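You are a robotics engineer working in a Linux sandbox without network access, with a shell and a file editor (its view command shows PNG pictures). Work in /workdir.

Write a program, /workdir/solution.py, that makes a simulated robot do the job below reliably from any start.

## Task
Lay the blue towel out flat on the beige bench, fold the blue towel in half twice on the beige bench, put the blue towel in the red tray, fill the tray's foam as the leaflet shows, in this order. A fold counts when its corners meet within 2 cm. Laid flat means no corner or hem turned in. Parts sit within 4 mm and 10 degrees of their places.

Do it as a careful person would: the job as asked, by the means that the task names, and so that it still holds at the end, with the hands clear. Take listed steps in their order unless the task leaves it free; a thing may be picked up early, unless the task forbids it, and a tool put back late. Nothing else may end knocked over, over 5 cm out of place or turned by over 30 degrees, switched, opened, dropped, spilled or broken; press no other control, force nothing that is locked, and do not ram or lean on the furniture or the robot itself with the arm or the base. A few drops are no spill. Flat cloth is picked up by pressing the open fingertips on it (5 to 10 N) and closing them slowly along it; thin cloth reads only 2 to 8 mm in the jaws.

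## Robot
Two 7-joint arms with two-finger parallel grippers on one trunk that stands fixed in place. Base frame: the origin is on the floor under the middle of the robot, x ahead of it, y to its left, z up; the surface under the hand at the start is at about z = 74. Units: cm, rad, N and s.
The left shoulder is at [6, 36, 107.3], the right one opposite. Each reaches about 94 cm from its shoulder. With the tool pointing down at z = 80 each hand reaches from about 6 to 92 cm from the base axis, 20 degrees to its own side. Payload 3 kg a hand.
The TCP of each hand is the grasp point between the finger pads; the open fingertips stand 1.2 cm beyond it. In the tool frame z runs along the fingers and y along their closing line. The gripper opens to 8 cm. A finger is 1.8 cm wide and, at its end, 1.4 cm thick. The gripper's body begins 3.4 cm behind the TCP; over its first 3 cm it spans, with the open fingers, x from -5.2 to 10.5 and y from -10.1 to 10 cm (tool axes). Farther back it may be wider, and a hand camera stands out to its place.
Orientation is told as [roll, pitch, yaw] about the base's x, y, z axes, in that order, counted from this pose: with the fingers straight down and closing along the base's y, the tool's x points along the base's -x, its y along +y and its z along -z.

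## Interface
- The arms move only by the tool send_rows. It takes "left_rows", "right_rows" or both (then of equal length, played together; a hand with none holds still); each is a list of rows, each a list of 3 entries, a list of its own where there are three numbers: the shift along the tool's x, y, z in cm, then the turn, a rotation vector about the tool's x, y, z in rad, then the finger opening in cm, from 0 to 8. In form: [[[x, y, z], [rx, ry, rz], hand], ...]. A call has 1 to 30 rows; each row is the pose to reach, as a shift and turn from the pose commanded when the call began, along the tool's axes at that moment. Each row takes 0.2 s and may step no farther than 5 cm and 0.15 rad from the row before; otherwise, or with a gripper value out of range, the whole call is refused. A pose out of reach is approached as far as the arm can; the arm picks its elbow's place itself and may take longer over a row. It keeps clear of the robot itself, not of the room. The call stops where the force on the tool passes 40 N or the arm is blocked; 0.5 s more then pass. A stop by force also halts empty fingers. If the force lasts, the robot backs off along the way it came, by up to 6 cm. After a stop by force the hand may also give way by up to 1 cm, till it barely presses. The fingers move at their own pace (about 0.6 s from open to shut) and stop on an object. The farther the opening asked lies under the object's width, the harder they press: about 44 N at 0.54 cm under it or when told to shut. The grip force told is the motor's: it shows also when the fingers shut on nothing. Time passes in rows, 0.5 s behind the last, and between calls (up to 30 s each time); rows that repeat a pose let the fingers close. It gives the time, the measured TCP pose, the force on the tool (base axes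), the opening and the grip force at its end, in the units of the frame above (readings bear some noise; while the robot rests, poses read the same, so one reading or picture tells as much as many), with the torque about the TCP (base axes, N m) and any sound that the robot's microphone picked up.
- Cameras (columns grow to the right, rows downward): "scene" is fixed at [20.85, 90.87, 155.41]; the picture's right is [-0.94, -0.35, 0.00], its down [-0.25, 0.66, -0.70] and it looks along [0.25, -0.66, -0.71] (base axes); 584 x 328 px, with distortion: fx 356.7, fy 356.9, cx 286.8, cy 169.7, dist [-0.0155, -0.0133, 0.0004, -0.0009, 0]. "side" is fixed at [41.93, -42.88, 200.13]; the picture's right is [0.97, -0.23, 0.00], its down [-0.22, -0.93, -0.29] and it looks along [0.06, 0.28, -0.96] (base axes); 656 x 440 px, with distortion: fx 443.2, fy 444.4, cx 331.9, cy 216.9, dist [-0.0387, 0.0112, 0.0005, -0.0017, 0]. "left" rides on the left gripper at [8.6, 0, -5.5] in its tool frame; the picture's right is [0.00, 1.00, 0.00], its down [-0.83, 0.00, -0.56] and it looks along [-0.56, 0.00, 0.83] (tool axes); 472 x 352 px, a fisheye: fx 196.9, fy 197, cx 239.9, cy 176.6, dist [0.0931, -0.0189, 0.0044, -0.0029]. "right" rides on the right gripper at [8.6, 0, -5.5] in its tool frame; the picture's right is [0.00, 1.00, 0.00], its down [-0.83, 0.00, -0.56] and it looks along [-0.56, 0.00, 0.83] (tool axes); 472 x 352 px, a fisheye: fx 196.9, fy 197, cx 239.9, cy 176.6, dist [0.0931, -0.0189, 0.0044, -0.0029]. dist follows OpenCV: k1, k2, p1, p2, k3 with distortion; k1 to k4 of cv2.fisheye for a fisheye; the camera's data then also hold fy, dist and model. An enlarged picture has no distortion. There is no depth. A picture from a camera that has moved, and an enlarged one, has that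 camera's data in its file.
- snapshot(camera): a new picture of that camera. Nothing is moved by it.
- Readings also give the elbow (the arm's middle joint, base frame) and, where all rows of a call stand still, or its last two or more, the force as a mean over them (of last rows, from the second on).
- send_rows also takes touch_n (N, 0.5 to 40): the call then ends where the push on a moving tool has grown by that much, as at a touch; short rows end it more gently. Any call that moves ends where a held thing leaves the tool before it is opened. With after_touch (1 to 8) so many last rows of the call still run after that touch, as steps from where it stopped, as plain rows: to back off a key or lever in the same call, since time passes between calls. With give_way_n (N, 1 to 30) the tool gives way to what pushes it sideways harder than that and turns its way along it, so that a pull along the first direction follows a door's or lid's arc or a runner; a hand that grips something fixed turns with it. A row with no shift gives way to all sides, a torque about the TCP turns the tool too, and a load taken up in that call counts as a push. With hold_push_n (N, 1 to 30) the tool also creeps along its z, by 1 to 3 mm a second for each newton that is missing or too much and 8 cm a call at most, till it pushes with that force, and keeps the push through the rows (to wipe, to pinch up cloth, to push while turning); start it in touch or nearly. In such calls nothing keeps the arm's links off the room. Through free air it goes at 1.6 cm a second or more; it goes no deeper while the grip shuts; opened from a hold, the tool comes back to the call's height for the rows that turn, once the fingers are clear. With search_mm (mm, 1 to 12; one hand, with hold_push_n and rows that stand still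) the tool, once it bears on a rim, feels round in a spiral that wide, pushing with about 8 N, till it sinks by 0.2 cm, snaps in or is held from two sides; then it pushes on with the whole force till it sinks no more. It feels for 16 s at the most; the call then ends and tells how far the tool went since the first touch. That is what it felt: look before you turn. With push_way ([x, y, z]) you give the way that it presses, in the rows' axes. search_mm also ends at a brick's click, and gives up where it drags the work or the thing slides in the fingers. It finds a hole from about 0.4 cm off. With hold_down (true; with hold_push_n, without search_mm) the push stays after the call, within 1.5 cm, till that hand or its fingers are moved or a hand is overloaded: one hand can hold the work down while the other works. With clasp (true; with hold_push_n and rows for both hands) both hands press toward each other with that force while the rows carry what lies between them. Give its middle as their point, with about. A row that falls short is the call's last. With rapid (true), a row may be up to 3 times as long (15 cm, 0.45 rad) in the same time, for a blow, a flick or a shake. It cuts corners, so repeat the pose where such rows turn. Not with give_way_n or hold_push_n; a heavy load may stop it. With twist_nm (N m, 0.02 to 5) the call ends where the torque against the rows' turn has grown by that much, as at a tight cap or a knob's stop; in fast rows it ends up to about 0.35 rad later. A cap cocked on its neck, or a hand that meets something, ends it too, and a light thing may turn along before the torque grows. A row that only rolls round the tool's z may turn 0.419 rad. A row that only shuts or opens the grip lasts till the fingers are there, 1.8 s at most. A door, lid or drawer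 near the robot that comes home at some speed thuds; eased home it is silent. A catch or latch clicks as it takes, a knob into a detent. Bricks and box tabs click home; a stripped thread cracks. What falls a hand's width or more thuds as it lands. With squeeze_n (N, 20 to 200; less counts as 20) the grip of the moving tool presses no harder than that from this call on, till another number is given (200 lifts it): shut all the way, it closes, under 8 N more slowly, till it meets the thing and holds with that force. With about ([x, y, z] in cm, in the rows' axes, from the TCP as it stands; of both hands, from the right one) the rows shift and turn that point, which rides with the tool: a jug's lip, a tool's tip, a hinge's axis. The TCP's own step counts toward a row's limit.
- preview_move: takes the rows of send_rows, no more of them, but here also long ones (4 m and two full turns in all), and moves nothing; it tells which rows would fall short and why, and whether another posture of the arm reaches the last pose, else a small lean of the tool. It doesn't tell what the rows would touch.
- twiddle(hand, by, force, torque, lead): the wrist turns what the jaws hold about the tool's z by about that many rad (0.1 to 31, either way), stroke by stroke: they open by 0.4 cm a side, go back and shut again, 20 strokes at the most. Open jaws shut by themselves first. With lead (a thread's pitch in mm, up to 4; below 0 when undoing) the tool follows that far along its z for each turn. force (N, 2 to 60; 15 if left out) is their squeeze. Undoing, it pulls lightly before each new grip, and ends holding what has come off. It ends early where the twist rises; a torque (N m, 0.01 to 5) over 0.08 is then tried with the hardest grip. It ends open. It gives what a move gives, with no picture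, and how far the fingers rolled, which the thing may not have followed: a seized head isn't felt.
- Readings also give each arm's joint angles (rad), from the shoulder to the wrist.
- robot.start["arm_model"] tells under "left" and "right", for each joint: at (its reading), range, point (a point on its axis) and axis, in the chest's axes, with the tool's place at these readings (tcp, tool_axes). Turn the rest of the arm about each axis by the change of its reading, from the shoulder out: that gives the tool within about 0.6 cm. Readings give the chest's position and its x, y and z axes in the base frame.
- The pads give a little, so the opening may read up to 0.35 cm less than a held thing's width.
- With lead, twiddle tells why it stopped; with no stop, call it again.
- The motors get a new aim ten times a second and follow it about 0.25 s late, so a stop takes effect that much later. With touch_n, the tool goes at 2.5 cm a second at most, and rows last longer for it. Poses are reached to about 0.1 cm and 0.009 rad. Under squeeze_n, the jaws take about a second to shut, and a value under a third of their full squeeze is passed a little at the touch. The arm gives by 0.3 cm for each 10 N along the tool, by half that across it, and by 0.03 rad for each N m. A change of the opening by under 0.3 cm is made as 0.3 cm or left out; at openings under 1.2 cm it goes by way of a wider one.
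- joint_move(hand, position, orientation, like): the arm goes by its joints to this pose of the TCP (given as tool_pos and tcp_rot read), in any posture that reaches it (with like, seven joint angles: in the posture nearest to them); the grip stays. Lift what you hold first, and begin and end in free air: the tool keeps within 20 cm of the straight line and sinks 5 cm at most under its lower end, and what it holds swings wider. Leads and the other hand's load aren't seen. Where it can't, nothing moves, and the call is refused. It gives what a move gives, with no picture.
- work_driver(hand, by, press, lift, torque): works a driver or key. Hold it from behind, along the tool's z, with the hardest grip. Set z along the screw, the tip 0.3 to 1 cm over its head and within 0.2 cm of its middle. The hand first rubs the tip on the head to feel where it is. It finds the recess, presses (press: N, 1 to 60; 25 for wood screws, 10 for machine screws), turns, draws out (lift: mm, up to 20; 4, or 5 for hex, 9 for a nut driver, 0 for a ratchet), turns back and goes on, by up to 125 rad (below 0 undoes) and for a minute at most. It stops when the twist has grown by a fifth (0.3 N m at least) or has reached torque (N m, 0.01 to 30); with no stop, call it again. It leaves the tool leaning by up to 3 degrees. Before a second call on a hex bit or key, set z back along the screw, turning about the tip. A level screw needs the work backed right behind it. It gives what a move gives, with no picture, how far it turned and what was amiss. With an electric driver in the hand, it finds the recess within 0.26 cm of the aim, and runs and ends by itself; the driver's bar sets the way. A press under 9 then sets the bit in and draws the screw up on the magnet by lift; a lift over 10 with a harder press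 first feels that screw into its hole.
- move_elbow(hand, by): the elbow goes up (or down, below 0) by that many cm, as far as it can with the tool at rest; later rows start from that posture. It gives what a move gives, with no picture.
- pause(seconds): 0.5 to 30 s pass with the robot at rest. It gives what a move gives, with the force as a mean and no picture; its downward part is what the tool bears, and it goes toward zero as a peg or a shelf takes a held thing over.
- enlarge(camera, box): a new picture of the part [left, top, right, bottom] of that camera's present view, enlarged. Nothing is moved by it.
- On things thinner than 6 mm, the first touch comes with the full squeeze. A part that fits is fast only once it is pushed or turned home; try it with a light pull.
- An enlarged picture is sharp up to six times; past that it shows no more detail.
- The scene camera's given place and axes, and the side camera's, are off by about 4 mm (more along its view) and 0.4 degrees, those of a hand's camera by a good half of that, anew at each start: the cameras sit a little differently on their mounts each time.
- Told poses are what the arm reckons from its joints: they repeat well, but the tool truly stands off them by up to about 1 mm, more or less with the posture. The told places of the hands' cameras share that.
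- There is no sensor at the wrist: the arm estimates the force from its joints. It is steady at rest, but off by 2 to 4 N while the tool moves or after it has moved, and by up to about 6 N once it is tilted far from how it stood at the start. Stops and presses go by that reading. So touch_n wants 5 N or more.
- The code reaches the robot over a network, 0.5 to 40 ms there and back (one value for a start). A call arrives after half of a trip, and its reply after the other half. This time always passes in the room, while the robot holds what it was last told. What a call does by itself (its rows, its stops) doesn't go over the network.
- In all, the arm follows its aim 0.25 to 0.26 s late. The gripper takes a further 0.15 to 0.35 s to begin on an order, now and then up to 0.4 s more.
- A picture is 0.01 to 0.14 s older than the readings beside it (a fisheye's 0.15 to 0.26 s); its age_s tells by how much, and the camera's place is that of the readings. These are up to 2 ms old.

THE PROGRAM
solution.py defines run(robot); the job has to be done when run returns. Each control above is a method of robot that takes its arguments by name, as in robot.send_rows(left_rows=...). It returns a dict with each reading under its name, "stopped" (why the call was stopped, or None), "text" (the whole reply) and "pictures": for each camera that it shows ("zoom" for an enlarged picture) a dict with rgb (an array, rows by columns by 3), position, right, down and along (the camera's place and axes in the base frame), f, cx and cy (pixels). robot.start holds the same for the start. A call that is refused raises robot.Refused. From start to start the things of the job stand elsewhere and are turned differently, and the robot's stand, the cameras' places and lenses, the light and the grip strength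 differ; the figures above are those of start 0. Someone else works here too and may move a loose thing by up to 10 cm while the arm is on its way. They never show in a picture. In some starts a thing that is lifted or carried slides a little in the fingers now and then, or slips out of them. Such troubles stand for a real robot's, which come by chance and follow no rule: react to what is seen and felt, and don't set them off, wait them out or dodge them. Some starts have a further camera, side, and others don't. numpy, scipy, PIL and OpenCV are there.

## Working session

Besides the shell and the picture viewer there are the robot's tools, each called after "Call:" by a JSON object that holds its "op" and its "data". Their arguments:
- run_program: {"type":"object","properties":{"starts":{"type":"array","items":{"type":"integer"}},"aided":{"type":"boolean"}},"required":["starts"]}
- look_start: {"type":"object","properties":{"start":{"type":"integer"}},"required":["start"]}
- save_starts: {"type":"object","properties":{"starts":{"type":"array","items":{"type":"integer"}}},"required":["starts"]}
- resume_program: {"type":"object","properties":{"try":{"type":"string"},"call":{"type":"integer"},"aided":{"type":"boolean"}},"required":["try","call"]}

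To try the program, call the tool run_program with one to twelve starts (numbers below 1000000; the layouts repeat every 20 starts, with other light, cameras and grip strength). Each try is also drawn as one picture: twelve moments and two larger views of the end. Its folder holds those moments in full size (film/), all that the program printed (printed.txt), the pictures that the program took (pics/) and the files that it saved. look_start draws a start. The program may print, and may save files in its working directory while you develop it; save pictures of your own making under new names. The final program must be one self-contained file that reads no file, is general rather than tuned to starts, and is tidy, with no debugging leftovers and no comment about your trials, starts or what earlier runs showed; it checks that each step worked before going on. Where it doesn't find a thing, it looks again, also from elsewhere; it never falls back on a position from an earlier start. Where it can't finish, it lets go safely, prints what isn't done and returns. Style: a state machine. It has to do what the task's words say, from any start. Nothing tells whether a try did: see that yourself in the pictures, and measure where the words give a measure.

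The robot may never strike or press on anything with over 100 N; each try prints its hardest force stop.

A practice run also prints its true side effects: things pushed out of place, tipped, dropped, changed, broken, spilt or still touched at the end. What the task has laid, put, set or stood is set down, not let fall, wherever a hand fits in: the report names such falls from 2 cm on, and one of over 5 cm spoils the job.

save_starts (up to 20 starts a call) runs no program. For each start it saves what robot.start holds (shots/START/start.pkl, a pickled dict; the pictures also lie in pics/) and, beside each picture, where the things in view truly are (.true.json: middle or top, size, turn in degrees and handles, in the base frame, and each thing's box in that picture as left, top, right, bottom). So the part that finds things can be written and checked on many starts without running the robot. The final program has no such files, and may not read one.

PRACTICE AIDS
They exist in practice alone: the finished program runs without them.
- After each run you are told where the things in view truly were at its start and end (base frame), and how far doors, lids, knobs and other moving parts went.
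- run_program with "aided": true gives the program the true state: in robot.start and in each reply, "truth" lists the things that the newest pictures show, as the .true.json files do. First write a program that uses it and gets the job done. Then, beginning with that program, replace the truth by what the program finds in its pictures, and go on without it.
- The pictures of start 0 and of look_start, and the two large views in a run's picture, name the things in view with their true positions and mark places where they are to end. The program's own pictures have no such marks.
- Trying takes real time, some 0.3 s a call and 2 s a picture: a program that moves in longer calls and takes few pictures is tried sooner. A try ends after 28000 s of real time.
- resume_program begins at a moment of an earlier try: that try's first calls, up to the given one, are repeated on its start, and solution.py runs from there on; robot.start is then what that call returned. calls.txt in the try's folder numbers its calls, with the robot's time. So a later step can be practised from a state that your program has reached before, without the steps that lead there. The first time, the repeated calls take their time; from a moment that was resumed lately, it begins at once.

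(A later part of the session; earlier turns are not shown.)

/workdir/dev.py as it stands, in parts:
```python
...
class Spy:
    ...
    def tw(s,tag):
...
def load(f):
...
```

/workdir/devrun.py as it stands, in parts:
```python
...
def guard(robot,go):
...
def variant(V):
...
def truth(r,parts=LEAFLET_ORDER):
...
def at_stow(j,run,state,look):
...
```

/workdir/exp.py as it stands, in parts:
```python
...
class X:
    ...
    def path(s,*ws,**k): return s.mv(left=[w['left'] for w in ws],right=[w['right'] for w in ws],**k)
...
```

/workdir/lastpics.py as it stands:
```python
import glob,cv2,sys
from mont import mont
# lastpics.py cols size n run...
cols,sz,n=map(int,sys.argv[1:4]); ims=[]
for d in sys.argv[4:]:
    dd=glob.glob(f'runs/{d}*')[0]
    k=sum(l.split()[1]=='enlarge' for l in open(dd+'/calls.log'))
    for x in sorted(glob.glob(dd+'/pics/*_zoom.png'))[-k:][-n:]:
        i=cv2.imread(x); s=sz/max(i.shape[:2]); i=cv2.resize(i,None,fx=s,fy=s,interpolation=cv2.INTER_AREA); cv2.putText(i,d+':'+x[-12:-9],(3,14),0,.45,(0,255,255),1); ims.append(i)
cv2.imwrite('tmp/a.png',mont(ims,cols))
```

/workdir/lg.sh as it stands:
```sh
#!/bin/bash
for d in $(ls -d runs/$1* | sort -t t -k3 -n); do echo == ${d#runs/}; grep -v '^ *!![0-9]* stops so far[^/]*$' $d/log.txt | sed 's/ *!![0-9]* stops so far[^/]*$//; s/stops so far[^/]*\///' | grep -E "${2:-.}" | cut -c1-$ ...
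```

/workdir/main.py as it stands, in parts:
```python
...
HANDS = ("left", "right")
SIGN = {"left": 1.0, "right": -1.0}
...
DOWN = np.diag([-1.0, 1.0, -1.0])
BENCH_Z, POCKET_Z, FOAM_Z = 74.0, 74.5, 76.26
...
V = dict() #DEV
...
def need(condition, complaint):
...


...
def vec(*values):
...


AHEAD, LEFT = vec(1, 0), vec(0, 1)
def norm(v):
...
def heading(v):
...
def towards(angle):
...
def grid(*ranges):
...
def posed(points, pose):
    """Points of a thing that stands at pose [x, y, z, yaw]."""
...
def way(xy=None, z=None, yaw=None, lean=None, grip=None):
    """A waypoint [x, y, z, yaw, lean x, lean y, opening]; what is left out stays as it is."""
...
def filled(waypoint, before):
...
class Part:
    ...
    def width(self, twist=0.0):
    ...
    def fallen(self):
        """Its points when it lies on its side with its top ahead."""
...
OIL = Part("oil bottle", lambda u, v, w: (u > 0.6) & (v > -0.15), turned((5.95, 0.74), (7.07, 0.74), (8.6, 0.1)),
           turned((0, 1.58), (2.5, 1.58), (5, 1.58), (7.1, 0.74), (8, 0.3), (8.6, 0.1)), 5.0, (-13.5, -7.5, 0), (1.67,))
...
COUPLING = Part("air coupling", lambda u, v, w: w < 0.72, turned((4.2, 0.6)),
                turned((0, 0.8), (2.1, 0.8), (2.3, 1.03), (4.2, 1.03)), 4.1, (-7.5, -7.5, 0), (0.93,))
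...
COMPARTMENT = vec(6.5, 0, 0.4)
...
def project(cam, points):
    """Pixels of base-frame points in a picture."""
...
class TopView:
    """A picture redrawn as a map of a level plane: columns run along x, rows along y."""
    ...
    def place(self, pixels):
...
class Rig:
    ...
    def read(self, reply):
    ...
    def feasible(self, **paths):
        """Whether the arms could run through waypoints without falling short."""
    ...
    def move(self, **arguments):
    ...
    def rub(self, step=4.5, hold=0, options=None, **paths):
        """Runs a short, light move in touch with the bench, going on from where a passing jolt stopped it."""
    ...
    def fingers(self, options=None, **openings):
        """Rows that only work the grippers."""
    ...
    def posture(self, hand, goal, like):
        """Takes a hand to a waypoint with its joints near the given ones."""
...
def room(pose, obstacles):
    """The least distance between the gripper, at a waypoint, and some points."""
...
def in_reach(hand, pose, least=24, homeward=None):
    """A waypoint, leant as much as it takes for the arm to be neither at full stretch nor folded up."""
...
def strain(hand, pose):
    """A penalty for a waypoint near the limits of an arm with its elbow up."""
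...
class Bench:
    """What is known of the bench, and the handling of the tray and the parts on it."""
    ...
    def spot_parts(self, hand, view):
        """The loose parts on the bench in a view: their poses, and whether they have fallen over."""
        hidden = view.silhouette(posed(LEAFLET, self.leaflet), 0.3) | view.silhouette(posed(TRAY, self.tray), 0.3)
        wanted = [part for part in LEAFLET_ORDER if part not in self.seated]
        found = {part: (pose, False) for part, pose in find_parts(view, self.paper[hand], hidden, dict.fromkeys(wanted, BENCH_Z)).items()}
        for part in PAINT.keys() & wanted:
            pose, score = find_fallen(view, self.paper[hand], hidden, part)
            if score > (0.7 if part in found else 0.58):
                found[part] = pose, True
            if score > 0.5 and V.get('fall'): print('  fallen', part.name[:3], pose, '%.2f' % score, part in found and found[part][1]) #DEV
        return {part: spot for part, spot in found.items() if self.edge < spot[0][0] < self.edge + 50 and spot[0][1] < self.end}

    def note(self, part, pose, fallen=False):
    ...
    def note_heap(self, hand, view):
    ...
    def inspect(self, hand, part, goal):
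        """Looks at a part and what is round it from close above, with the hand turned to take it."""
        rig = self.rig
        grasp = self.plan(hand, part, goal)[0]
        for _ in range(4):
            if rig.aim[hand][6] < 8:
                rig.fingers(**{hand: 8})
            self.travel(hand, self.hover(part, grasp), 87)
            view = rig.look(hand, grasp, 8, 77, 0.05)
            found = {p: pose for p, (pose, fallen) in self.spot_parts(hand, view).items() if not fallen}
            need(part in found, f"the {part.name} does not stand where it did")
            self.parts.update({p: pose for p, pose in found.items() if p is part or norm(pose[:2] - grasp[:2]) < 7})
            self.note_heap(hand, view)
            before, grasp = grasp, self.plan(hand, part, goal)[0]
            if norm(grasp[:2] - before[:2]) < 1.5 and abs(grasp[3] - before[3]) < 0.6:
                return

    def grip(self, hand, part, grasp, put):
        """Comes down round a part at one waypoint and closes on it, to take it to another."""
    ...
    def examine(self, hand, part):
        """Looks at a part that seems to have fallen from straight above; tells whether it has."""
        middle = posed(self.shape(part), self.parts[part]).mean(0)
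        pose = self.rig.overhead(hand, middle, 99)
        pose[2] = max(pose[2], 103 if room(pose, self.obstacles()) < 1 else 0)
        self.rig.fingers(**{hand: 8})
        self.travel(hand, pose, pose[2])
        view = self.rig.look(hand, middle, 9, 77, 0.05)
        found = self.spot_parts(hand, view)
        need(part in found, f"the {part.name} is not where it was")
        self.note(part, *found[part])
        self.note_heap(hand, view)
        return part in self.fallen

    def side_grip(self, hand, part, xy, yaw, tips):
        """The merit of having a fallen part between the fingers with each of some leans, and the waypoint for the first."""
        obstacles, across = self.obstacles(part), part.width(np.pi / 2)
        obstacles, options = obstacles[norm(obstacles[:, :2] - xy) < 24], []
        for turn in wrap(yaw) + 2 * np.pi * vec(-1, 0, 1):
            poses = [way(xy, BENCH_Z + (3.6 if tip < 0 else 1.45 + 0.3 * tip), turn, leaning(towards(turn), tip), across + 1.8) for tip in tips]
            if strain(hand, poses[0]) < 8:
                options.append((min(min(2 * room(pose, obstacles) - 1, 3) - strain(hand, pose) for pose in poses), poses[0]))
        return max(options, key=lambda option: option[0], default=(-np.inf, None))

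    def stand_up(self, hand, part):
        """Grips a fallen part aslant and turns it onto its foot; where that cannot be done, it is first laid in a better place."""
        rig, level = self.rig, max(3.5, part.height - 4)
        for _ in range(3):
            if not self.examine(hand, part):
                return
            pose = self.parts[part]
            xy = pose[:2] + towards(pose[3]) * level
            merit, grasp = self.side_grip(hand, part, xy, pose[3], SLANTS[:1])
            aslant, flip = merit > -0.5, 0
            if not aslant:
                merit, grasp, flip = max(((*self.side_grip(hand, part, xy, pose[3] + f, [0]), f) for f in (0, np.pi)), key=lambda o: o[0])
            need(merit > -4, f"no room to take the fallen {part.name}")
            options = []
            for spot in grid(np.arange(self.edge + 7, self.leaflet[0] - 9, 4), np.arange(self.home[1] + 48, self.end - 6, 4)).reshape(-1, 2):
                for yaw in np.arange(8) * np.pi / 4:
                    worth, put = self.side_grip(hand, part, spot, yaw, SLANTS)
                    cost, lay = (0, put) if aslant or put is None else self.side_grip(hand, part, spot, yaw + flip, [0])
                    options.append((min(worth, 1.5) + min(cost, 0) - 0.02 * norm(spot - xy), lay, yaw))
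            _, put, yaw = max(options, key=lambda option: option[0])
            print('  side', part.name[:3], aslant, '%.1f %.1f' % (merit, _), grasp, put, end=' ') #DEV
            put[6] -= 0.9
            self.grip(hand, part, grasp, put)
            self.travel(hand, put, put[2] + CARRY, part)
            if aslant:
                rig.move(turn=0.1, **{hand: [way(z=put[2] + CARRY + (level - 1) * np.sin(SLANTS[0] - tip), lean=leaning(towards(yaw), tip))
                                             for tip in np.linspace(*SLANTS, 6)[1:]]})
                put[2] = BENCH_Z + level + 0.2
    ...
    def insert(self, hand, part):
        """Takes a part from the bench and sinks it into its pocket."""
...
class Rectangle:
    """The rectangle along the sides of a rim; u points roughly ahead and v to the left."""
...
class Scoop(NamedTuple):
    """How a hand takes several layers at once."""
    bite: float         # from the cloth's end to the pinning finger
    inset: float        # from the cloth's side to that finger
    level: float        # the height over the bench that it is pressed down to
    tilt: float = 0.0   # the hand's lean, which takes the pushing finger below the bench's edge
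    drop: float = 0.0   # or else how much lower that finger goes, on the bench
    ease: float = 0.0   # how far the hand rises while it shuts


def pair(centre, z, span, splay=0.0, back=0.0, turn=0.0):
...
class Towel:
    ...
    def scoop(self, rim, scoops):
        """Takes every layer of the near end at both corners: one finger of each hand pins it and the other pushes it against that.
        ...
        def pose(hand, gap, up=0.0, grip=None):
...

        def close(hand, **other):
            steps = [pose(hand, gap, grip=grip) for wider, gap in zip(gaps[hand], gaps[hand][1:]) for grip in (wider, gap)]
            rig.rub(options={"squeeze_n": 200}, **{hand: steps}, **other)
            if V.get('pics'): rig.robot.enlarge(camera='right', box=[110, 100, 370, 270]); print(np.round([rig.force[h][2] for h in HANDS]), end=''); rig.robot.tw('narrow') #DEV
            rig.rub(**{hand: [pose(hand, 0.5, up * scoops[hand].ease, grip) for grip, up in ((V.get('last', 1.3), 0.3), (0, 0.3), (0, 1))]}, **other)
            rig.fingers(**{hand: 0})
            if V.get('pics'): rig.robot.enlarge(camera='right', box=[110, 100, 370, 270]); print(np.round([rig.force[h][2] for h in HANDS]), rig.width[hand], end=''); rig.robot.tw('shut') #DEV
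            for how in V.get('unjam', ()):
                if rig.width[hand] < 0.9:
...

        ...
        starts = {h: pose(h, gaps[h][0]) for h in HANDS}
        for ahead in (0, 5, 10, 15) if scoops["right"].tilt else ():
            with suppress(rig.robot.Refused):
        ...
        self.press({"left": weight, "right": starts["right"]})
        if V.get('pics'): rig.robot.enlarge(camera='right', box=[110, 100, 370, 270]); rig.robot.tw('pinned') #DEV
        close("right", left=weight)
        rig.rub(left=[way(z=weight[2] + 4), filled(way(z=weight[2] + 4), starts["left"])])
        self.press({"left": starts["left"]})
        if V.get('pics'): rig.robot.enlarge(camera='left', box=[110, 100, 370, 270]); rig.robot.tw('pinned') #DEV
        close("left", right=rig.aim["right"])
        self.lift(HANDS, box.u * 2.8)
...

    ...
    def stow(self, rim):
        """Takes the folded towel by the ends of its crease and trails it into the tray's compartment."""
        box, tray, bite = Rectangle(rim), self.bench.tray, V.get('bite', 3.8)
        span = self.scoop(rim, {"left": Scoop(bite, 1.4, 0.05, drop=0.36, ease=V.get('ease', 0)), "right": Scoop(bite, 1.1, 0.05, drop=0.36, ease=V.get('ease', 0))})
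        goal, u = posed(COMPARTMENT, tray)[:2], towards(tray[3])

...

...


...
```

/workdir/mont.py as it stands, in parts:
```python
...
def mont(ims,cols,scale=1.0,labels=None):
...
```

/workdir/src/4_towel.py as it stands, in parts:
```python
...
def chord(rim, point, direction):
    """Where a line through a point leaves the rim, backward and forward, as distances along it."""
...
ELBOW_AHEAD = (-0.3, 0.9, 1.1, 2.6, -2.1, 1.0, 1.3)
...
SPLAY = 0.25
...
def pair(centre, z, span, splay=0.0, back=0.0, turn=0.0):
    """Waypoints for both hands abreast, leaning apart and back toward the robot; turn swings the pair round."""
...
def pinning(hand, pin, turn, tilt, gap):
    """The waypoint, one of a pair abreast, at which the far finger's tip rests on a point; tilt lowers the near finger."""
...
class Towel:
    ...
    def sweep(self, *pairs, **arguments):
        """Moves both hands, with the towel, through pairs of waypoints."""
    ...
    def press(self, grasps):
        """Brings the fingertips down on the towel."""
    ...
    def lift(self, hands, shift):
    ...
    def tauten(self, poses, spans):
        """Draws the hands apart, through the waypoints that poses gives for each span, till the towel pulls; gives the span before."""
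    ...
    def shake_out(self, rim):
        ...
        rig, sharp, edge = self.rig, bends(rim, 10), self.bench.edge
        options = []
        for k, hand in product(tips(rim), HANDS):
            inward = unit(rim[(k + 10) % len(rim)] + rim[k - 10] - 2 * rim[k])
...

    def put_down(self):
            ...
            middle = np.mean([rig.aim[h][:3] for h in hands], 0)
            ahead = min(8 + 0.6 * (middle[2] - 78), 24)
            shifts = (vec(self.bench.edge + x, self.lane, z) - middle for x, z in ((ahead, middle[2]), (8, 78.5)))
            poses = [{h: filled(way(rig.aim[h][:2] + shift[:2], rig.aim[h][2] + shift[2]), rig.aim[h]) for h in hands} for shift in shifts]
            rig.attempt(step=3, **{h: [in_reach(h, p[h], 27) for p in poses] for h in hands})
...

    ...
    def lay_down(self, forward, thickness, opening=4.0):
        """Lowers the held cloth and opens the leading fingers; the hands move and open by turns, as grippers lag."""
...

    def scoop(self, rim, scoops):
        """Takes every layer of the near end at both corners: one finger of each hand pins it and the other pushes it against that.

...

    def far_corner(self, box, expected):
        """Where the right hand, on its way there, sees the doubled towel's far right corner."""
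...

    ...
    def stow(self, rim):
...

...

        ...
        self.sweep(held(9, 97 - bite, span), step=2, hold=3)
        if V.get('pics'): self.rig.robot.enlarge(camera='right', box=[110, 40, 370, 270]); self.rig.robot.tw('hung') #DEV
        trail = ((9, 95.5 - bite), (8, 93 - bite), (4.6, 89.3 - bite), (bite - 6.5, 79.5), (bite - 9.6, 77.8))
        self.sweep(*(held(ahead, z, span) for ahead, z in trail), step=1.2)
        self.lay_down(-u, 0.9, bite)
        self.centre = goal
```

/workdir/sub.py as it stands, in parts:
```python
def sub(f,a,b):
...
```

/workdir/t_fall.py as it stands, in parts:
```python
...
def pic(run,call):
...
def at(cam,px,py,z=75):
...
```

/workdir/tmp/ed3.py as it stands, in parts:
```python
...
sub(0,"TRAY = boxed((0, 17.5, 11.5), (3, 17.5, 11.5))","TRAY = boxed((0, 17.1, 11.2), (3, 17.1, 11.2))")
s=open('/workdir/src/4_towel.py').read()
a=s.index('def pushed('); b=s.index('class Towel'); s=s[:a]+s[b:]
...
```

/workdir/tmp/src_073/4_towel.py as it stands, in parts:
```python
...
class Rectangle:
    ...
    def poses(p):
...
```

View /workdir/tmp/a.png

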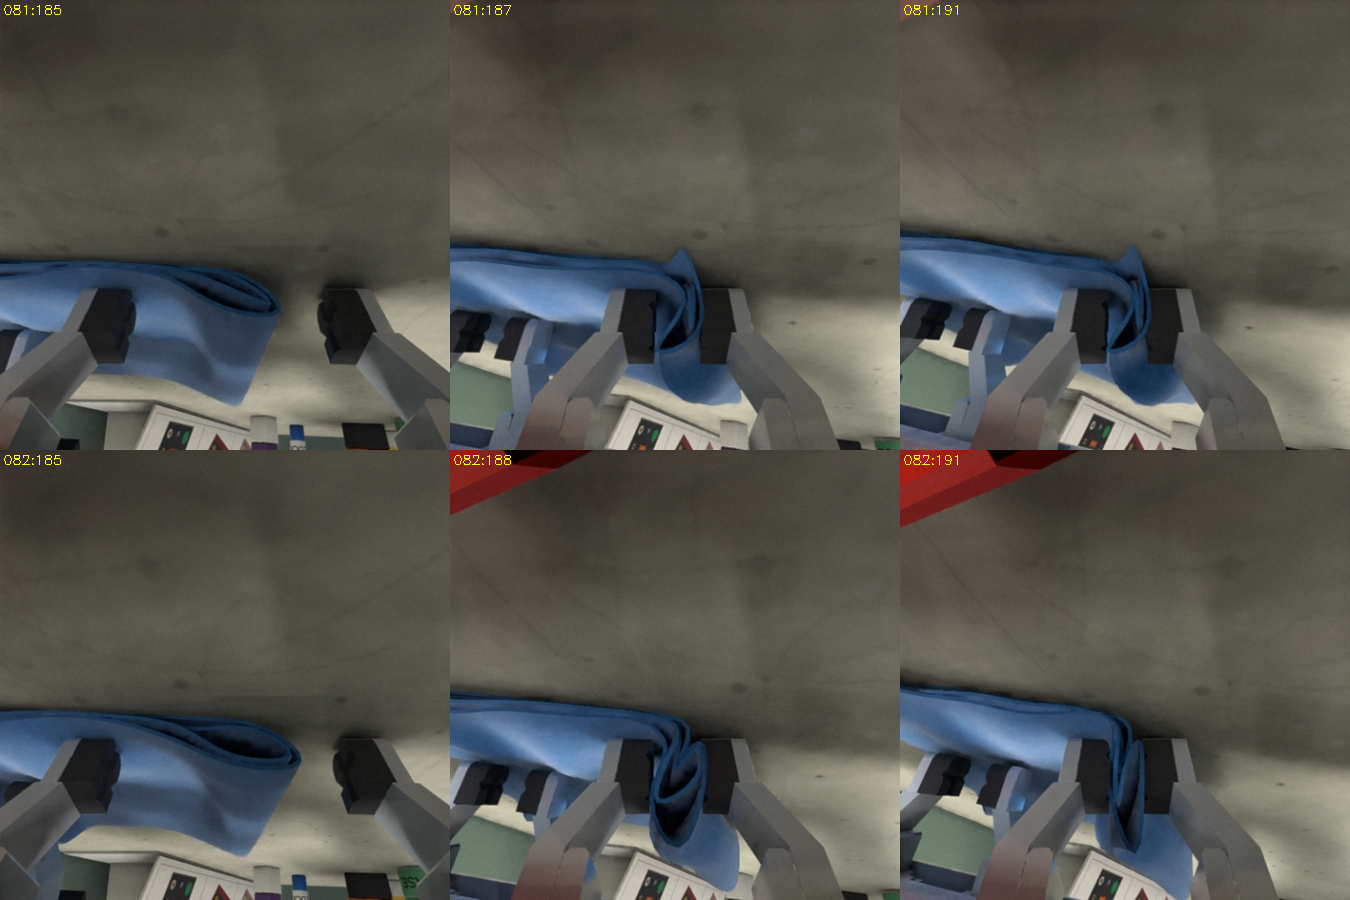

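```bash
cd /workdir && cp -r src tmp/src_082 && python - <<'EOF'
from sub import sub
s=open('src/4_towel.py').read()
a=s.index("        def close(hand, **other):"); b=s.index("        for ahead in (0, 5, 10, 15)")
new='''        def close(hand, wide, **other):
            gaps = np.linspace(wide, 1.3, 1 + int(2.2 * (wide - 1.3)))
            steps = [pose(hand, gap, grip=grip) for wider, gap in zip(gaps, gaps[1:]) for grip in (wider, gap)]
            steps += [pose(hand, 0.5, up * scoops[hand].ease, grip) for grip, up in ((1.3, 0.3), (0, 0.3), (0, 1))]
            rig.rub(options={"squeeze_n": 200}, **{hand: steps}, **other)
            rig.fingers(**{hand: 0})
            print(' shut', rig.width[hand], end='') #DEV
            if V.get('pics'): rig.robot.enlarge(camera=hand, box=[110, 100, 370, 270]); rig.robot.tw('shut') #DEV

        def take(hand, **other):
            close(hand, 1.3 + scoops[hand].bite, **other)
            deeper = scoops[hand].deeper
            if deeper and rig.width[hand] > 1.05:
                pins[hand] = pins[hand] + box.u * deeper
                scoops[hand] = scoops[hand]._replace(bite=scoops[hand].bite + deeper)
                rig.rub(step=0.7, **{hand: [pose(hand, 1.3, deeper, 0)]}, **other)
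                if V.get('pics'): rig.robot.enlarge(camera=hand, box=[110, 100, 370, 270]); rig.robot.tw('raised') #DEV
                wide = V.get('wide', 2.3) #DEV
                rig.rub(step=1.0, **{hand: [pose(hand, wide, deeper), pose(hand, wide, deeper), pose(hand, wide, 0.5), pose(hand, wide)]}, **other)
                if V.get('pics'): rig.robot.enlarge(camera=hand, box=[110, 100, 370, 270]); rig.robot.tw('lowered') #DEV
                close(hand, wide, **other)
            need(not V.get('stop'), 'stop') #DEV

        starts = {h: pose(h, 1.3 + scoops[h].bite) for h in HANDS}
'''
s=s[:a]+new+s[b:]
s=s.replace('close("right", left=weight)','take("right", left=weight)').replace('close("left", right=rig.aim["right"])','take("left", right=rig.aim["right"])')
s=s.replace("    ease: float = 0.0   # how far the hand rises while it shuts\n","    ease: float = 0.0   # how far the hand rises while it shuts\n    deeper: float = 0.0  # how much more it takes if a hollow crease props its jaws open\n")
s=s.replace("""box, tray, bite = Rectangle(rim), self.bench.tray, V.get('bite', 3.8)
        span = self.scoop(rim, {"left": Scoop(bite, 1.4, 0.05, drop=0.36, ease=V.get('ease', 0)), "right": Scoop(bite, 1.1, 0.05, drop=0.36, ease=V.get('ease', 0))})
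""","""box, tray, bite = Rectangle(rim), self.bench.tray, 3.8
        scoops = {h: Scoop(bite, inset, 0.05, drop=0.36, deeper=V.get('deeper', 2.0)) for h, inset in zip(HANDS, (1.4, 1.1))}
        span = self.scoop(rim, scoops)
""")
s=s.replace("        if V.get('pics'): rig.robot.enlarge(camera='right', box=[110, 100, 370, 270]); rig.robot.tw('pinned') #DEV\n","").replace("        if V.get('pics'): rig.robot.enlarge(camera='left', box=[110, 100, 370, 270]); rig.robot.tw('pinned') #DEV\n","")
open('src/4_towel.py','w').write(s)
EOF
python build.py; echo 0 > tmp/count; cat > solution.py <<'EOF'
import sys; sys.path.insert(0,'/workdir')
from devrun import *
def go(j,r):
    main.V.update(pics=1,**variant([dict(deeper=2.2,stop=1)]))
    at_stow(j,'075',131,145)
def run(robot): guard(robot,go)
EOF
python - <<'EOF'
import sys; sys.path.insert(0,'/workdir')
from dev import load
from main import *
import cv2
c=load('/workdir/runs/082_start270/pics/191_zoom.png')
l=[x for x in open('/workdir/runs/082_start270/calls.log') if ' send_rows' in x][-1]
print(l)
import re
m=re.search(r'\|r\d+ (\[.*?\]) (\[.*?\])',l); pos=np.array(eval(m[1])); ax=Rotation.from_euler('xyz',eval(m[2])).as_matrix()@DOWN
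for z in (1.2,0,-1.2,-1.5,-2,-3.4): print(z,project(c,pos+ax@vec(0.9,0.5,z))*450/max(c['rgb'].shape))
EOF
```

```text
9 send_rows  t268.7 |r1 [53.75,-15.1,75.72] [-0.19,-0.25,1.24] w1.0 g20.5 F[-5.5,-1.0,8.6] q[-0.9,1.2,1.1,2.3,-1.9,0.8,0.3]

1.2 [238.56 285.7 ]
0 [240.17 316.26]
-1.2 [242.2 354.7]
-1.5 [242.8 365.9]
-2 [243.88 386.34]
-3.4 [247.71 458.82]
```

Call:
{"op": "resume_program", "data": {"try": "075_start270", "call": 145, "aided": true}}

```text
start 270: the program ran to its end; ended at 276 s after 16 calls; force stops 0; side effects: shift towel is still touched; picture: runs/083_start270/film.png
truly, at the start (base frame, cm): blue towel middle [62.6, -7.1, 75.8], its own corners [[65.7, -6.0, 74.1], [69.7, -16.0, 75.9], [61.3, -21.1, 74.1], [57.3, 2.1, 74.1]], 33% lying open; beige bench top [59.7, -2.0, 74.0], turned -90.0 degrees; red tray top [63.0, -34.0, 74.4], turned -90.0 degrees; grease tin middle [61.6, 17.4, 75.8], turned 83.0 degrees; oil bottle middle [43.5, 39.9, 78.3], turned -13.0 degrees; threadlock bottle middle [55.3, 16.6, 77.5], turned 59.0 degrees; bit case middle [47.2, 30.5, 76.1], turned -4.0 degrees; earplug case middle [59.7, 24.6, 76.0], turned 114.0 degrees; air coupling middle [37.8, 43.7, 76.1], turned -85.0 degrees; leaflet middle [75.8, 32.1, 88.3], turned -90.0 degrees; red tray middle [56.5, -34.0, 75.5], turned -90.0 degrees
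truly, at the end (base frame, cm): blue towel middle [59.6, -10.4, 74.7], its own corners [[63.1, -20.3, 75.2], [63.7, -20.0, 74.1], [63.9, -20.0, 74.2], [63.6, -20.6, 75.3]], 23% lying open; beige bench top [59.7, -2.0, 74.0], turned -90.0 degrees; red tray top [56.4, -35.0, 74.4], turned -92.0 degrees; grease tin middle [41.2, 23.1, 75.8], turned 93.0 degrees; oil bottle middle [43.5, 39.9, 78.3], turned -13.0 degrees; threadlock bottle middle [57.1, 35.1, 77.5], turned 82.0 degrees; bit case middle [47.2, 30.5, 76.1], turned -4.0 degrees; earplug case middle [59.7, 24.6, 76.0], turned 114.0 degrees; air coupling middle [37.8, 43.7, 76.1], turned -85.0 degrees; red tray middle [49.9, -34.8, 75.5], turned -92.0 degrees
```

```bash
cd /workdir; ./lg.sh 083; python lastpics.py 4 420 4 083
```

```text
== 083_start270
variant 0 {'deeper': 2.2, 'stop': 1}
  aside 7.0 [-0.23  0.09]  press [(0.43, 10), (0.33, 8)] shut 1.37[shut] #7 t265/55 (27.0 2.3 1.7) (27.8 2.5 0.1) (27.9 2.5 0.2) (27.4 1.9 1.4) 0.25 top 2.1 MEET 0.9
[raised] #9 t267/68 (27.1 2.3 1.8) (27.8 2.5 0.1) (27.9 2.5 0.2) (27.5 1.9 1.4) 0.23 top 3.8 MEET 0.8
[lowered] #11 t268/80 (27.2 2.3 1.7) (27.8 2.5 0.1) (28.0 2.5 0.2) (27.6 1.9 1.3) 0.25 top 3.6 MEET 0.8
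 shut 0.8[shut] #14 t276/128 (27.1 2.2 1.2) (27.8 2.5 0.1) (27.9 2.5 0.2) (27.6 1.9 1.3) 0.23 top 3.6 MEET 0.9
ABORT stop
[end] #14 t276/128 (27.1 2.2 1.2) (27.8 2.5 0.1) (27.9 2.5 0.2) (27.6 1.9 1.3) 0.23 top 3.6 MEET 0.9
   in tray [[12.7, 15.0, 1.2], [13.3, 15.3, 0.1], [13.5, 15.3, 0.2], [13.2, 14.7, 1.3]]
END tray [-6.6 -0.8] -2.0 oil 82.05/-0.50/0 gre 50.61/-0.50/0 bit 64.69/-0.50/88 thr 72.93/-0.50/0 air 85.84/-0.50/0 ear 53.82/-0.50/26
```

View /workdir/tmp/a.png

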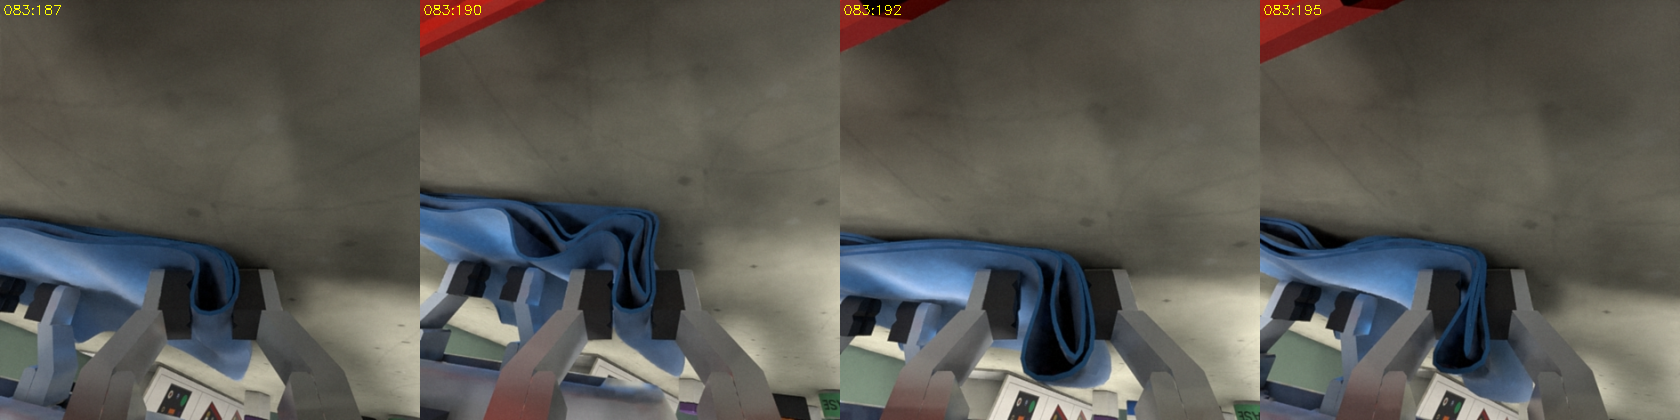

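```bash
cd /workdir && python - <<'EOF'
import glob,re,pickle
import numpy as np
T=pickle.load(open('data/truth.pkl','rb'))
for d in sorted(glob.glob('runs/0[3-8]*')):
    try: L=open(d+'/calls.log').read().split('\n')
    except: continue
    no=int(d.split('start')[1]); edge=T[no%20]['beige bench_top']['top'][0]-23.75; ty=T[no%20]['red tray']['centre'][1]
    grips=0; out=[]
    for i,l in enumerate(L):
        if 'squeeze_n=40' in l and '|l' in l: grips+=1; last=i; 
        if 'left the tool' in l and '|l' in l and '|r' not in l and grips and i-last<6:
            m=re.search(r' t([\d.]+) \|l(\d+) (\[.*?\])',l); m0=re.search(r' t([\d.]+) \|l(\d+) (\[.*?\]).*? w([\d.]+)',L[last])
            p=np.array(eval(m[3])); p0=np.array(eval(m0[3]))
            out.append('g%d w%s dt%.1f d%.0f z%.1f row%s/%s'%(grips,m0[4],float(m[1])-float(m0[1]),np.linalg.norm(p-p0),p[2]-p0[2],re.search(r'row (\d+)',l)[1],m[2]))
    if grips: print(d[5:],grips,out)
EOF
./lg.sh 075_start261 | head -30
```

```text
038_start121 7 []
038_start124 6 []
038_start125 1 ['g1 w3.08 dt2.7 d40 z8.3 row12/12']
038_start131 3 []
038_start138 2 []
038_start139 4 []
040_start141 4 []
040_start143 1 []
040_start144 3 []
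040_start151 1 []
040_start158 3 []
040_start159 2 []
041_start140 1 []
041_start144 3 []
041_start151 1 []
041_start158 4 ['g1 w3.12 dt1.4 d10 z4.8 row5/22']
041_start159 2 []
049_start144 3 []
049_start151 1 []
049_start158 3 []
051_start164 4 ['g3 w4.83 dt1.5 d8 z2.9 row6/17']
051_start171 1 []
051_start172 2 []
051_start178 3 []
051_start179 2 []
057_start164 3 []
057_start171 1 []
057_start178 3 []
058_start164 3 []
058_start171 1 []
058_start178 3 []
059_start164 3 []
059_start171 2 ['g1 w2.21 dt2.0 d15 z1.5 row8/13']
059_start178 3 []
060_start164 2 []
060_start165 3 []
060_start171 1 []
060_start178 3 []
061_start164 9 ['g5 w2.17 dt1.6 d11 z5.4 row5/22']
061_start165 9 []
061_start171 7 []
061_start173 6 []
061_start178 4 []
061_start179 2 []
066_start183 2 []
066_start191 1 []
066_start192 2 []
066_start195 1 []
066_start197 1 ['g1 w2.21 dt1.9 d8 z1.4 row7/7']
066_start198 3 []
069_start200 7 []
069_start201 9 []
069_start202 9 []
069_start203 9 []
069_start204 8 []
069_start205 9 []
069_start206 3 []
069_start207 9 []
069_start208 5 ['g5 w5.38 dt5.8 d48 z5.1 row25/30']
069_start209 7 ['g7 w2.55 dt2.0 d14 z1.5 row7/21']
069_start210 7 ['g7 w2.21 dt2.1 d11 z1.6 row7/24']
069_start211 7 []
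071_start202 3 []
071_start204 2 []
071_start205 3 []
071_start207 4 []
071_start217 2 []
071_start219 2 []
072_start202 3 []
072_start207 5 ['g1 w3.09 dt1.2 d7 z4.2 row4/8']
072_start217 2 []
072_start219 18 []
072_start222 14 []
073_start221 3 []
073_start224 2 ['g2 w4.73 dt7.9 d38 z1.8 row26/26']
073_start225 3 []
073_start227 4 []
073_start230 2 []
074_start229 1 []
074_start241 3 []
074_start244 2 []
074_start245 3 []
074_start247 4 []
074_start250 2 []
075_start262 3 []
075_start264 2 []
075_start267 4 []
075_start269 1 []
075_start270 2 []
== 075_start261
>> survey @0 t0
>> clear @8 t7
Setback in 'clear': the air coupling is not where it was
>> clear @21 t21
Setback in 'clear': the air coupling is not where it was
>> clear @38 t41
Setback in 'clear': the air coupling is not where it was
>> clear @55 t63
Setback in 'clear': the air coupling is not where it was
>> clear @72 t85
Setback in 'clear': the air coupling is not where it was
>> clear @89 t105
Setback in 'clear': the air coupling is not where it was
>> clear @106 t125
Setback in 'clear': the air coupling is not where it was
>> clear @123 t145
Setback in 'clear': the air coupling is not where it was
Giving up on 'clear'.
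Giving up on 'tidy'.
Not done: lay the towel flat; fold it twice; put it in the tray; fill the foam; put the tray back
[end] #140 t163/264 (28.2 24.2 0.1) (36.8 20.9 1.8) (33.5 9.9 0.1) (12.6 26.1 0.1) 0.34 top 5.3 
   in tray [[7.7, 35.7, 0.1], [16.3, 32.4, 1.8], [13.0, 21.4, 0.1], [-7.9, 37.6, 0.1]]
END tray [0. 0.] 0.0 oil 54.51/-0.50/0 gre 55.80/-0.50/0 bit 80.44/-0.50/8 thr 59.04/-0.50/0 air 50.23/-0.50/0 ear 46.76/-0.50/-16
```

```bash
cd /workdir && python - <<'EOF'
s=open('src/4_towel.py').read()
a=s.index("    def scoop(self, rim, scoops):"); b=s.index("    def far_corner(")
new='''    def scoop(self, rim, scoops, deeper=0.0):
        """Takes every layer of the near end at both corners: one finger of each hand pins it and the other pushes it against that.

        The right hand goes first, while the left one keeps the top layer from creeping toward it. To take it deeper, both
        then stand the end up and come down over it, so that a hollow crease is above the pads and cannot prop them apart."""
        rig, box = self.rig, Rectangle(rim)
        turn, end = heading(box.u), box.centre - box.u * (box.size[0] / 2 - 3)
        sides = dict(zip(HANDS[::-1], chord(rim, end, box.v)))
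        pins = {}
        for hand, aside in sides.items():
            hem = chord(rim, end + box.v * (aside - SIGN[hand] * 2.3), box.u)[0]
            pins[hand] = end + box.u * (hem + scoops[hand].bite) + box.v * (aside - SIGN[hand] * scoops[hand].inset)

        def pose(hand, gap, up=0.0, grip=None):
            how = scoops[hand]
            waypoint = pinning(hand, vec(*pins[hand], BENCH_Z + how.level + up), turn, how.tilt + how.drop / (gap + 1.4), gap)
            return filled(way(grip=grip), waypoint)

        def above(hand, waypoint):
            high = filled(way(waypoint[:2] + box.u * 4 + SIGN[hand] * box.v * 2, 88), waypoint)
            return [in_reach(hand, high, 0), in_reach(hand, filled(way(z=waypoint[2] + 3), waypoint), 0)]

        def closing(hand, wide):
            gaps = np.linspace(wide, 1.3, 1 + int(2.2 * (wide - 1.3)))
            steps = [pose(hand, gap, grip=grip) for wider, gap in zip(gaps, gaps[1:]) for grip in (wider, gap)]
            return steps + [pose(hand, 0.5, up * scoops[hand].ease, grip) for grip, up in ((1.3, 0.3), (0, 0.3), (0, 1), (0, 1))]

        starts = {h: pose(h, 1.3 + scoops[h].bite) for h in HANDS}
        for ahead in (0, 5, 10, 15) if scoops["right"].tilt else ():
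            with suppress(rig.robot.Refused):
                high = above("right", starts["right"])[0]
                rig.posture("right", filled(way(high[:2] + AHEAD * ahead, 88 + ahead / 2), high), ELBOW_AHEAD)
                break
        for back, aside in product((6, 9, 12), np.arange(7, 14, 1.5)):
            point = end + box.u * (box.size[0] - back) + box.v * (sides["right"] + aside)
            weight = in_reach("left", pinning("left", vec(*point, BENCH_Z + scoops["left"].level - 0.08), turn, 0, 2))
            if rig.feasible(left=[*above("left", weight), weight + vec(0, -0.7, 0, 0, 0, 0, 0)], right=[*above("right", starts["right"]), pose("right", 0.5)]):
                break
            print('   no', back, aside, rig.preview[:200].replace('\\n', ' ')) #DEV
        print('  aside', back, aside, weight[4:6], end='') #DEV
        rig.move(left=above("left", weight), right=above("right", starts["right"]))
        self.press({"left": weight, "right": starts["right"]})
        rig.rub(options={"squeeze_n": 200}, left=weight, right=closing("right", starts["right"][6]))
        rig.rub(left=[way(z=weight[2] + 4), filled(way(z=weight[2] + 4), starts["left"])])
        self.press({"left": starts["left"]})
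        rig.rub(options={"squeeze_n": 200}, left=closing("left", starts["left"][6]), right=rig.aim["right"])
        print(' shut', [rig.width[h] for h in HANDS], end='') #DEV
        if deeper:
            rig.fingers(left=0, right=0)
            pins = {h: pin + box.u * deeper for h, pin in pins.items()}
            rig.rub(step=0.7, **{h: pose(h, 1.0, deeper, 0) for h in HANDS})
            rig.rub(step=1.0, **{h: [way(grip=2.3), pose(h, 2.3, deeper), pose(h, 2.3, 0.5), *closing(h, 2.3)] for h in HANDS})
        self.lift(HANDS, box.u * 2.8)
        if V.get('pics'): rig.robot.enlarge(camera='right', box=[110, 100, 370, 270]); rig.robot.tw('lifted') #DEV
        return sides["left"] - sides["right"] - scoops["left"].inset - scoops["right"].inset - 1.4

'''
s=s[:a]+new+s[b:]
s=s.replace("    deeper: float = 0.0  # how much more it takes if a hollow crease props its jaws open\n","")
a=s.index("        box, tray, bite = Rectangle(rim), self.bench.tray, 3.8"); b=s.index("        if V.get('pics'): self.rig.robot.enlarge(camera='right', box=[110, 40")
s=s[:a]+'''        box, tray, bite = Rectangle(rim), self.bench.tray, 6.2
        span = self.scoop(rim, {"left": Scoop(3.8, 1.4, 0.05, drop=0.36), "right": Scoop(3.8, 1.1, 0.05, drop=0.36)}, bite - 3.8)
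        goal, u = posed(COMPARTMENT, tray)[:2], towards(tray[3])

        def held(ahead, z, span):
            return pair(goal + u * ahead, z, span, SPLAY, turn=tray[3])

        self.sweep(*(pair(box.centre + box.u * ahead, z, span, SPLAY, turn=heading(box.u)) for ahead, z in ((3, 84), (5, 88), (5, 94))), step=2.5)
        self.sweep(held(5, 94, span - 0.5), step=3.5)
        span = self.tauten(lambda s: held(5, 94, s), span + vec(-0.5, 0.1, 0.7, 1.3))
        self.sweep(held(9, 97 - bite, span), step=2, hold=3)
'''+s[b:]
s=s.replace("self.lay_down(-u, 0.9, bite)","self.lay_down(-u, 0.9, 5.0)")
s=s.replace("""            ahead = min(8 + 0.6 * (middle[2] - 78), 24)
            shifts = (vec(self.bench.edge + x, self.lane, z) - middle for x, z in ((ahead, middle[2]), (8, 78.5)))
""","""            near = 6 + middle[0] - min(rig.aim[h][0] for h in hands)
            ahead = max(near, min(8 + 0.6 * (middle[2] - 78), 24))
            shifts = (vec(self.bench.edge + x, self.lane, z) - middle for x, z in ((ahead, middle[2]), (near, 78.5)))
""")
open('src/4_towel.py','w').write(s)
from sub import sub
sub(3,"""            if score > (0.7 if part in found else 0.58):
""","""            if score > {OIL: 0.57, COUPLING: 0.72}.get(part, 0.62):
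""")
sub(3,"""            if score > 0.5 and V.get('fall'): print""","""            if score > 0.5: print""")
sub(3,"""        need(part in found, f"the {part.name} is not where it was")
        self.note(part, *found[part])
        self.note_heap(hand, view)
""","""        self.note_heap(hand, view)
        if part in found:
            self.note(part, *found[part])
        else:
            self.fallen.discard(part)
""")
sub(3,"""                options.append((min(min(2 * room(pose, obstacles) - 1, 3) - strain(hand, pose) for pose in poses), poses[0]))
""","""                clear = min(room(pose, obstacles) for pose in poses)
                options.append((min(2 * clear - 1, 10 * clear - 4, 3) - 0.5 * max(strain(hand, pose) for pose in poses), poses[0]))
""")
sub(3,"aslant, flip = merit > -0.5, 0","aslant, flip = merit > -1.5, 0")
sub(3,"need(merit > -4,","need(merit > -8,")
sub(3,"""                    options.append((min(worth, 1.5) + min(cost, 0) - 0.02 * norm(spot - xy), lay, yaw))
""","""                    crowding = max(0, 7 - norm(others - spot).min(initial=7))
                    options.append((min(worth, 1.5) + min(cost, 0) - crowding - 0.02 * norm(spot - xy), lay, yaw))
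""")
sub(3,"""            options = []
            for spot in grid(np.arange(self.edge + 7""","""            options, others = [], np.reshape([place[:2] for other, place in self.parts.items() if other is not part], (-1, 2))
            for spot in grid(np.arange(self.edge + 7""")
EOF
python build.py; cat t_fall2.py | head -40; ls runs/075_start261/pics | head -30
```

```text
from t_fall import *
import time
for run,c,p,part in CASES:
    cam=pic(run,c); S=state(run); q=at(cam,*p); v=TopView(cam,q,9,77,0.07); t=time.time()
    print(run,part.name,[(p.name[:3],np.round(r[0],2),round(r[1],2)) for p in PAINT for r in [find_fallen(v,S['bench']['paper']['left'],~v.seen,p)] if r[1]>0.2],'%.1f'%(time.time()-t))
# upright parts in close looks
for run in ('069_start200','069_start201','069_start204'):
    S=state(run); L=open('runs/%s/calls.log'%run).read().split('\n')
    for i,l in enumerate(L):
        if 'enlarge camera=left' in l and 'touch_n=8' in ''.join(L[i+2:i+3]):
            cam=pic(run,i+1); q=at(cam,.5,.5); v=TopView(cam,q,10,77,0.05)
            print(run,i,[(p.name[:3],round(r[1],2)) for p in PAINT for r in [find_fallen(v,S['bench']['paper']['left'],~v.seen,p)] if r[1]>0.2])
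000_left.json
000_left.png
000_right.json
000_right.png
000_scene.json
000_scene.png
000_side.json
000_side.png
004_right.json
004_right.png
007_zoom.json
007_zoom.png
009_zoom.json
009_zoom.png
012_zoom.json
012_zoom.png
013_zoom.json
013_zoom.png
015_zoom.json
015_zoom.png
016_zoom.json
016_zoom.png
020_zoom.json
020_zoom.png
033_zoom.json
033_zoom.png
034_zoom.json
034_zoom.png
035_zoom.json
035_zoom.png
```

```bash
cd /workdir && cat t_fall.py | head -20; cat > tmp/t4.py <<'EOF'
import sys; sys.path.insert(0,'/workdir')
from t_fall import *
import glob
run='075_start261'; S=pickle.load(open('runs/%s/state21.pkl'%run,'rb'))
b=Bench.__new__(Bench); vars(b).update(S['bench']); b.seated=[]
L=open('runs/%s/calls.log'%run).read().split('\n')
ims=[]
for i,l in enumerate(L[:38]):
    if 'enlarge camera=left' in l and i>8:
        cam=pic(run,i+1); q=at(cam,.5,.5); v=TopView(cam,q,14,77,0.07)
        print(i+1,q,{p.name[:3]:(np.round(s[0],1).tolist(),s[1]) for p,s in b.spot_parts('left',v).items()})
        ims.append(cv2.resize(v.rgb.astype(np.uint8)[...,::-1],(330,330)))
from mont import mont
cv2.imwrite('tmp/a.png',mont(ims,5))
print(pickle.load(open('data/truth.pkl','rb'))[1]['air coupling'])
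EOF
python tmp/t4.py
```

```text
import sys; sys.path.insert(0,'/workdir')
import glob,cv2,numpy as np,re,pickle
from main import *
from dev import load
from mont import mont
def pic(run,call):
    dd='runs/'+run; P=sorted(glob.glob(dd+'/pics/*_zoom.png')); C=[int(l.split()[0]) for l in open(dd+'/calls.log') if l.split()[1]=='enlarge']
    return load(P[min(range(len(C)),key=lambda i:abs(C[i]-call))])
def state(run):
    f=max(glob.glob('runs/%s/state*.pkl'%run),key=lambda f:int(re.findall(r'\d+',f)[-1])); return pickle.load(open(f,'rb'))
def at(cam,px,py,z=75):
    H,W=cam['rgb'].shape[:2]; d=cam['along']+cam['right']*(px*W-cam['cx'])/cam['f']+cam['down']*(py*H-cam['cy'])/cam['f']; return cam['position']+d*(z-cam['position'][2])/d[2]
CASES=[('069_start207',327,(.83,.78),LOCK),('069_start210',303,(.18,.72),LOCK),('069_start203',543,(.53,.49),COUPLING),('069_start208',508,(.35,.62),BITS),('069_start208',482,(.14,.79),BITS),('069_start209',270,(.24,.92),PLUGS)]
if __name__=='__main__':
  ims=[]
  for run,c,p,part in CASES:
    cam=pic(run,c); S=state(run); q=at(cam,*p); v=TopView(cam,q,5,75.5,0.04); u,vv,w=v.tint(S['bench']['paper']['left'])
    g=lambda a,lo,hi: np.dstack([np.clip((a-lo)/(hi-lo)*255,0,255)]*3).astype(np.uint8)
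    ims+= [v.rgb[...,::-1].astype(np.uint8),g(u,-.4,.4),g(vv,-.4,.4),g(np.hypot(u,vv),0,.25)]
    print(q)
11 [42.29 18.15 75.  ] {'oil': ([41.8, 18.1, 74.0, -0.2], False), 'ear': ([40.5, 25.1, 74.0, 1.3], False)}
12 [42.38 46.44 75.  ] {'gre': ([46.6, 33.8, 74.0, 0.1], False), 'bit': ([41.0, 51.5, 74.0, 1.7], False)}
  fallen air [64.39 12.3  74.   -0.91] 0.72 True
13 [64.63 18.34 75.  ] {'thr': ([57.6, 27.6, 74.0, 0.1], False), 'air': ([64.4, 12.3, 74.0, -0.9], True)}
14 [64.66 46.34 75.  ] {}
17 [64.59 10.48 75.  ] {}
28 [42.48 18.21 75.  ] {'oil': ([41.8, 18.0, 74.0, 0.1], False), 'ear': ([40.5, 25.1, 74.0, 1.3], False)}
29 [42.49 46.49 75.  ] {'gre': ([46.6, 33.8, 74.0, 0.3], False), 'bit': ([41.1, 51.5, 74.0, 1.7], False)}
  fallen air [64.42 12.27 74.   -0.91] 0.72 True
30 [64.96 18.33 75.  ] {'thr': ([57.6, 27.6, 74.0, -0.1], False), 'air': ([64.4, 12.3, 74.0, -0.9], True)}
31 [64.74 46.38 75.  ] {}
34 [64.68 10.48 75.  ] {}
{'name': 'air coupling', 'centre': [65.9, 10.8, 76.1], 'size': [2.1, 2.1, 4.2], 'yaw': -74.0, 'tilt': 0, 'foot_top_z': [74.0, 78.2], 'box': [170, 191, 186, 213]}
```

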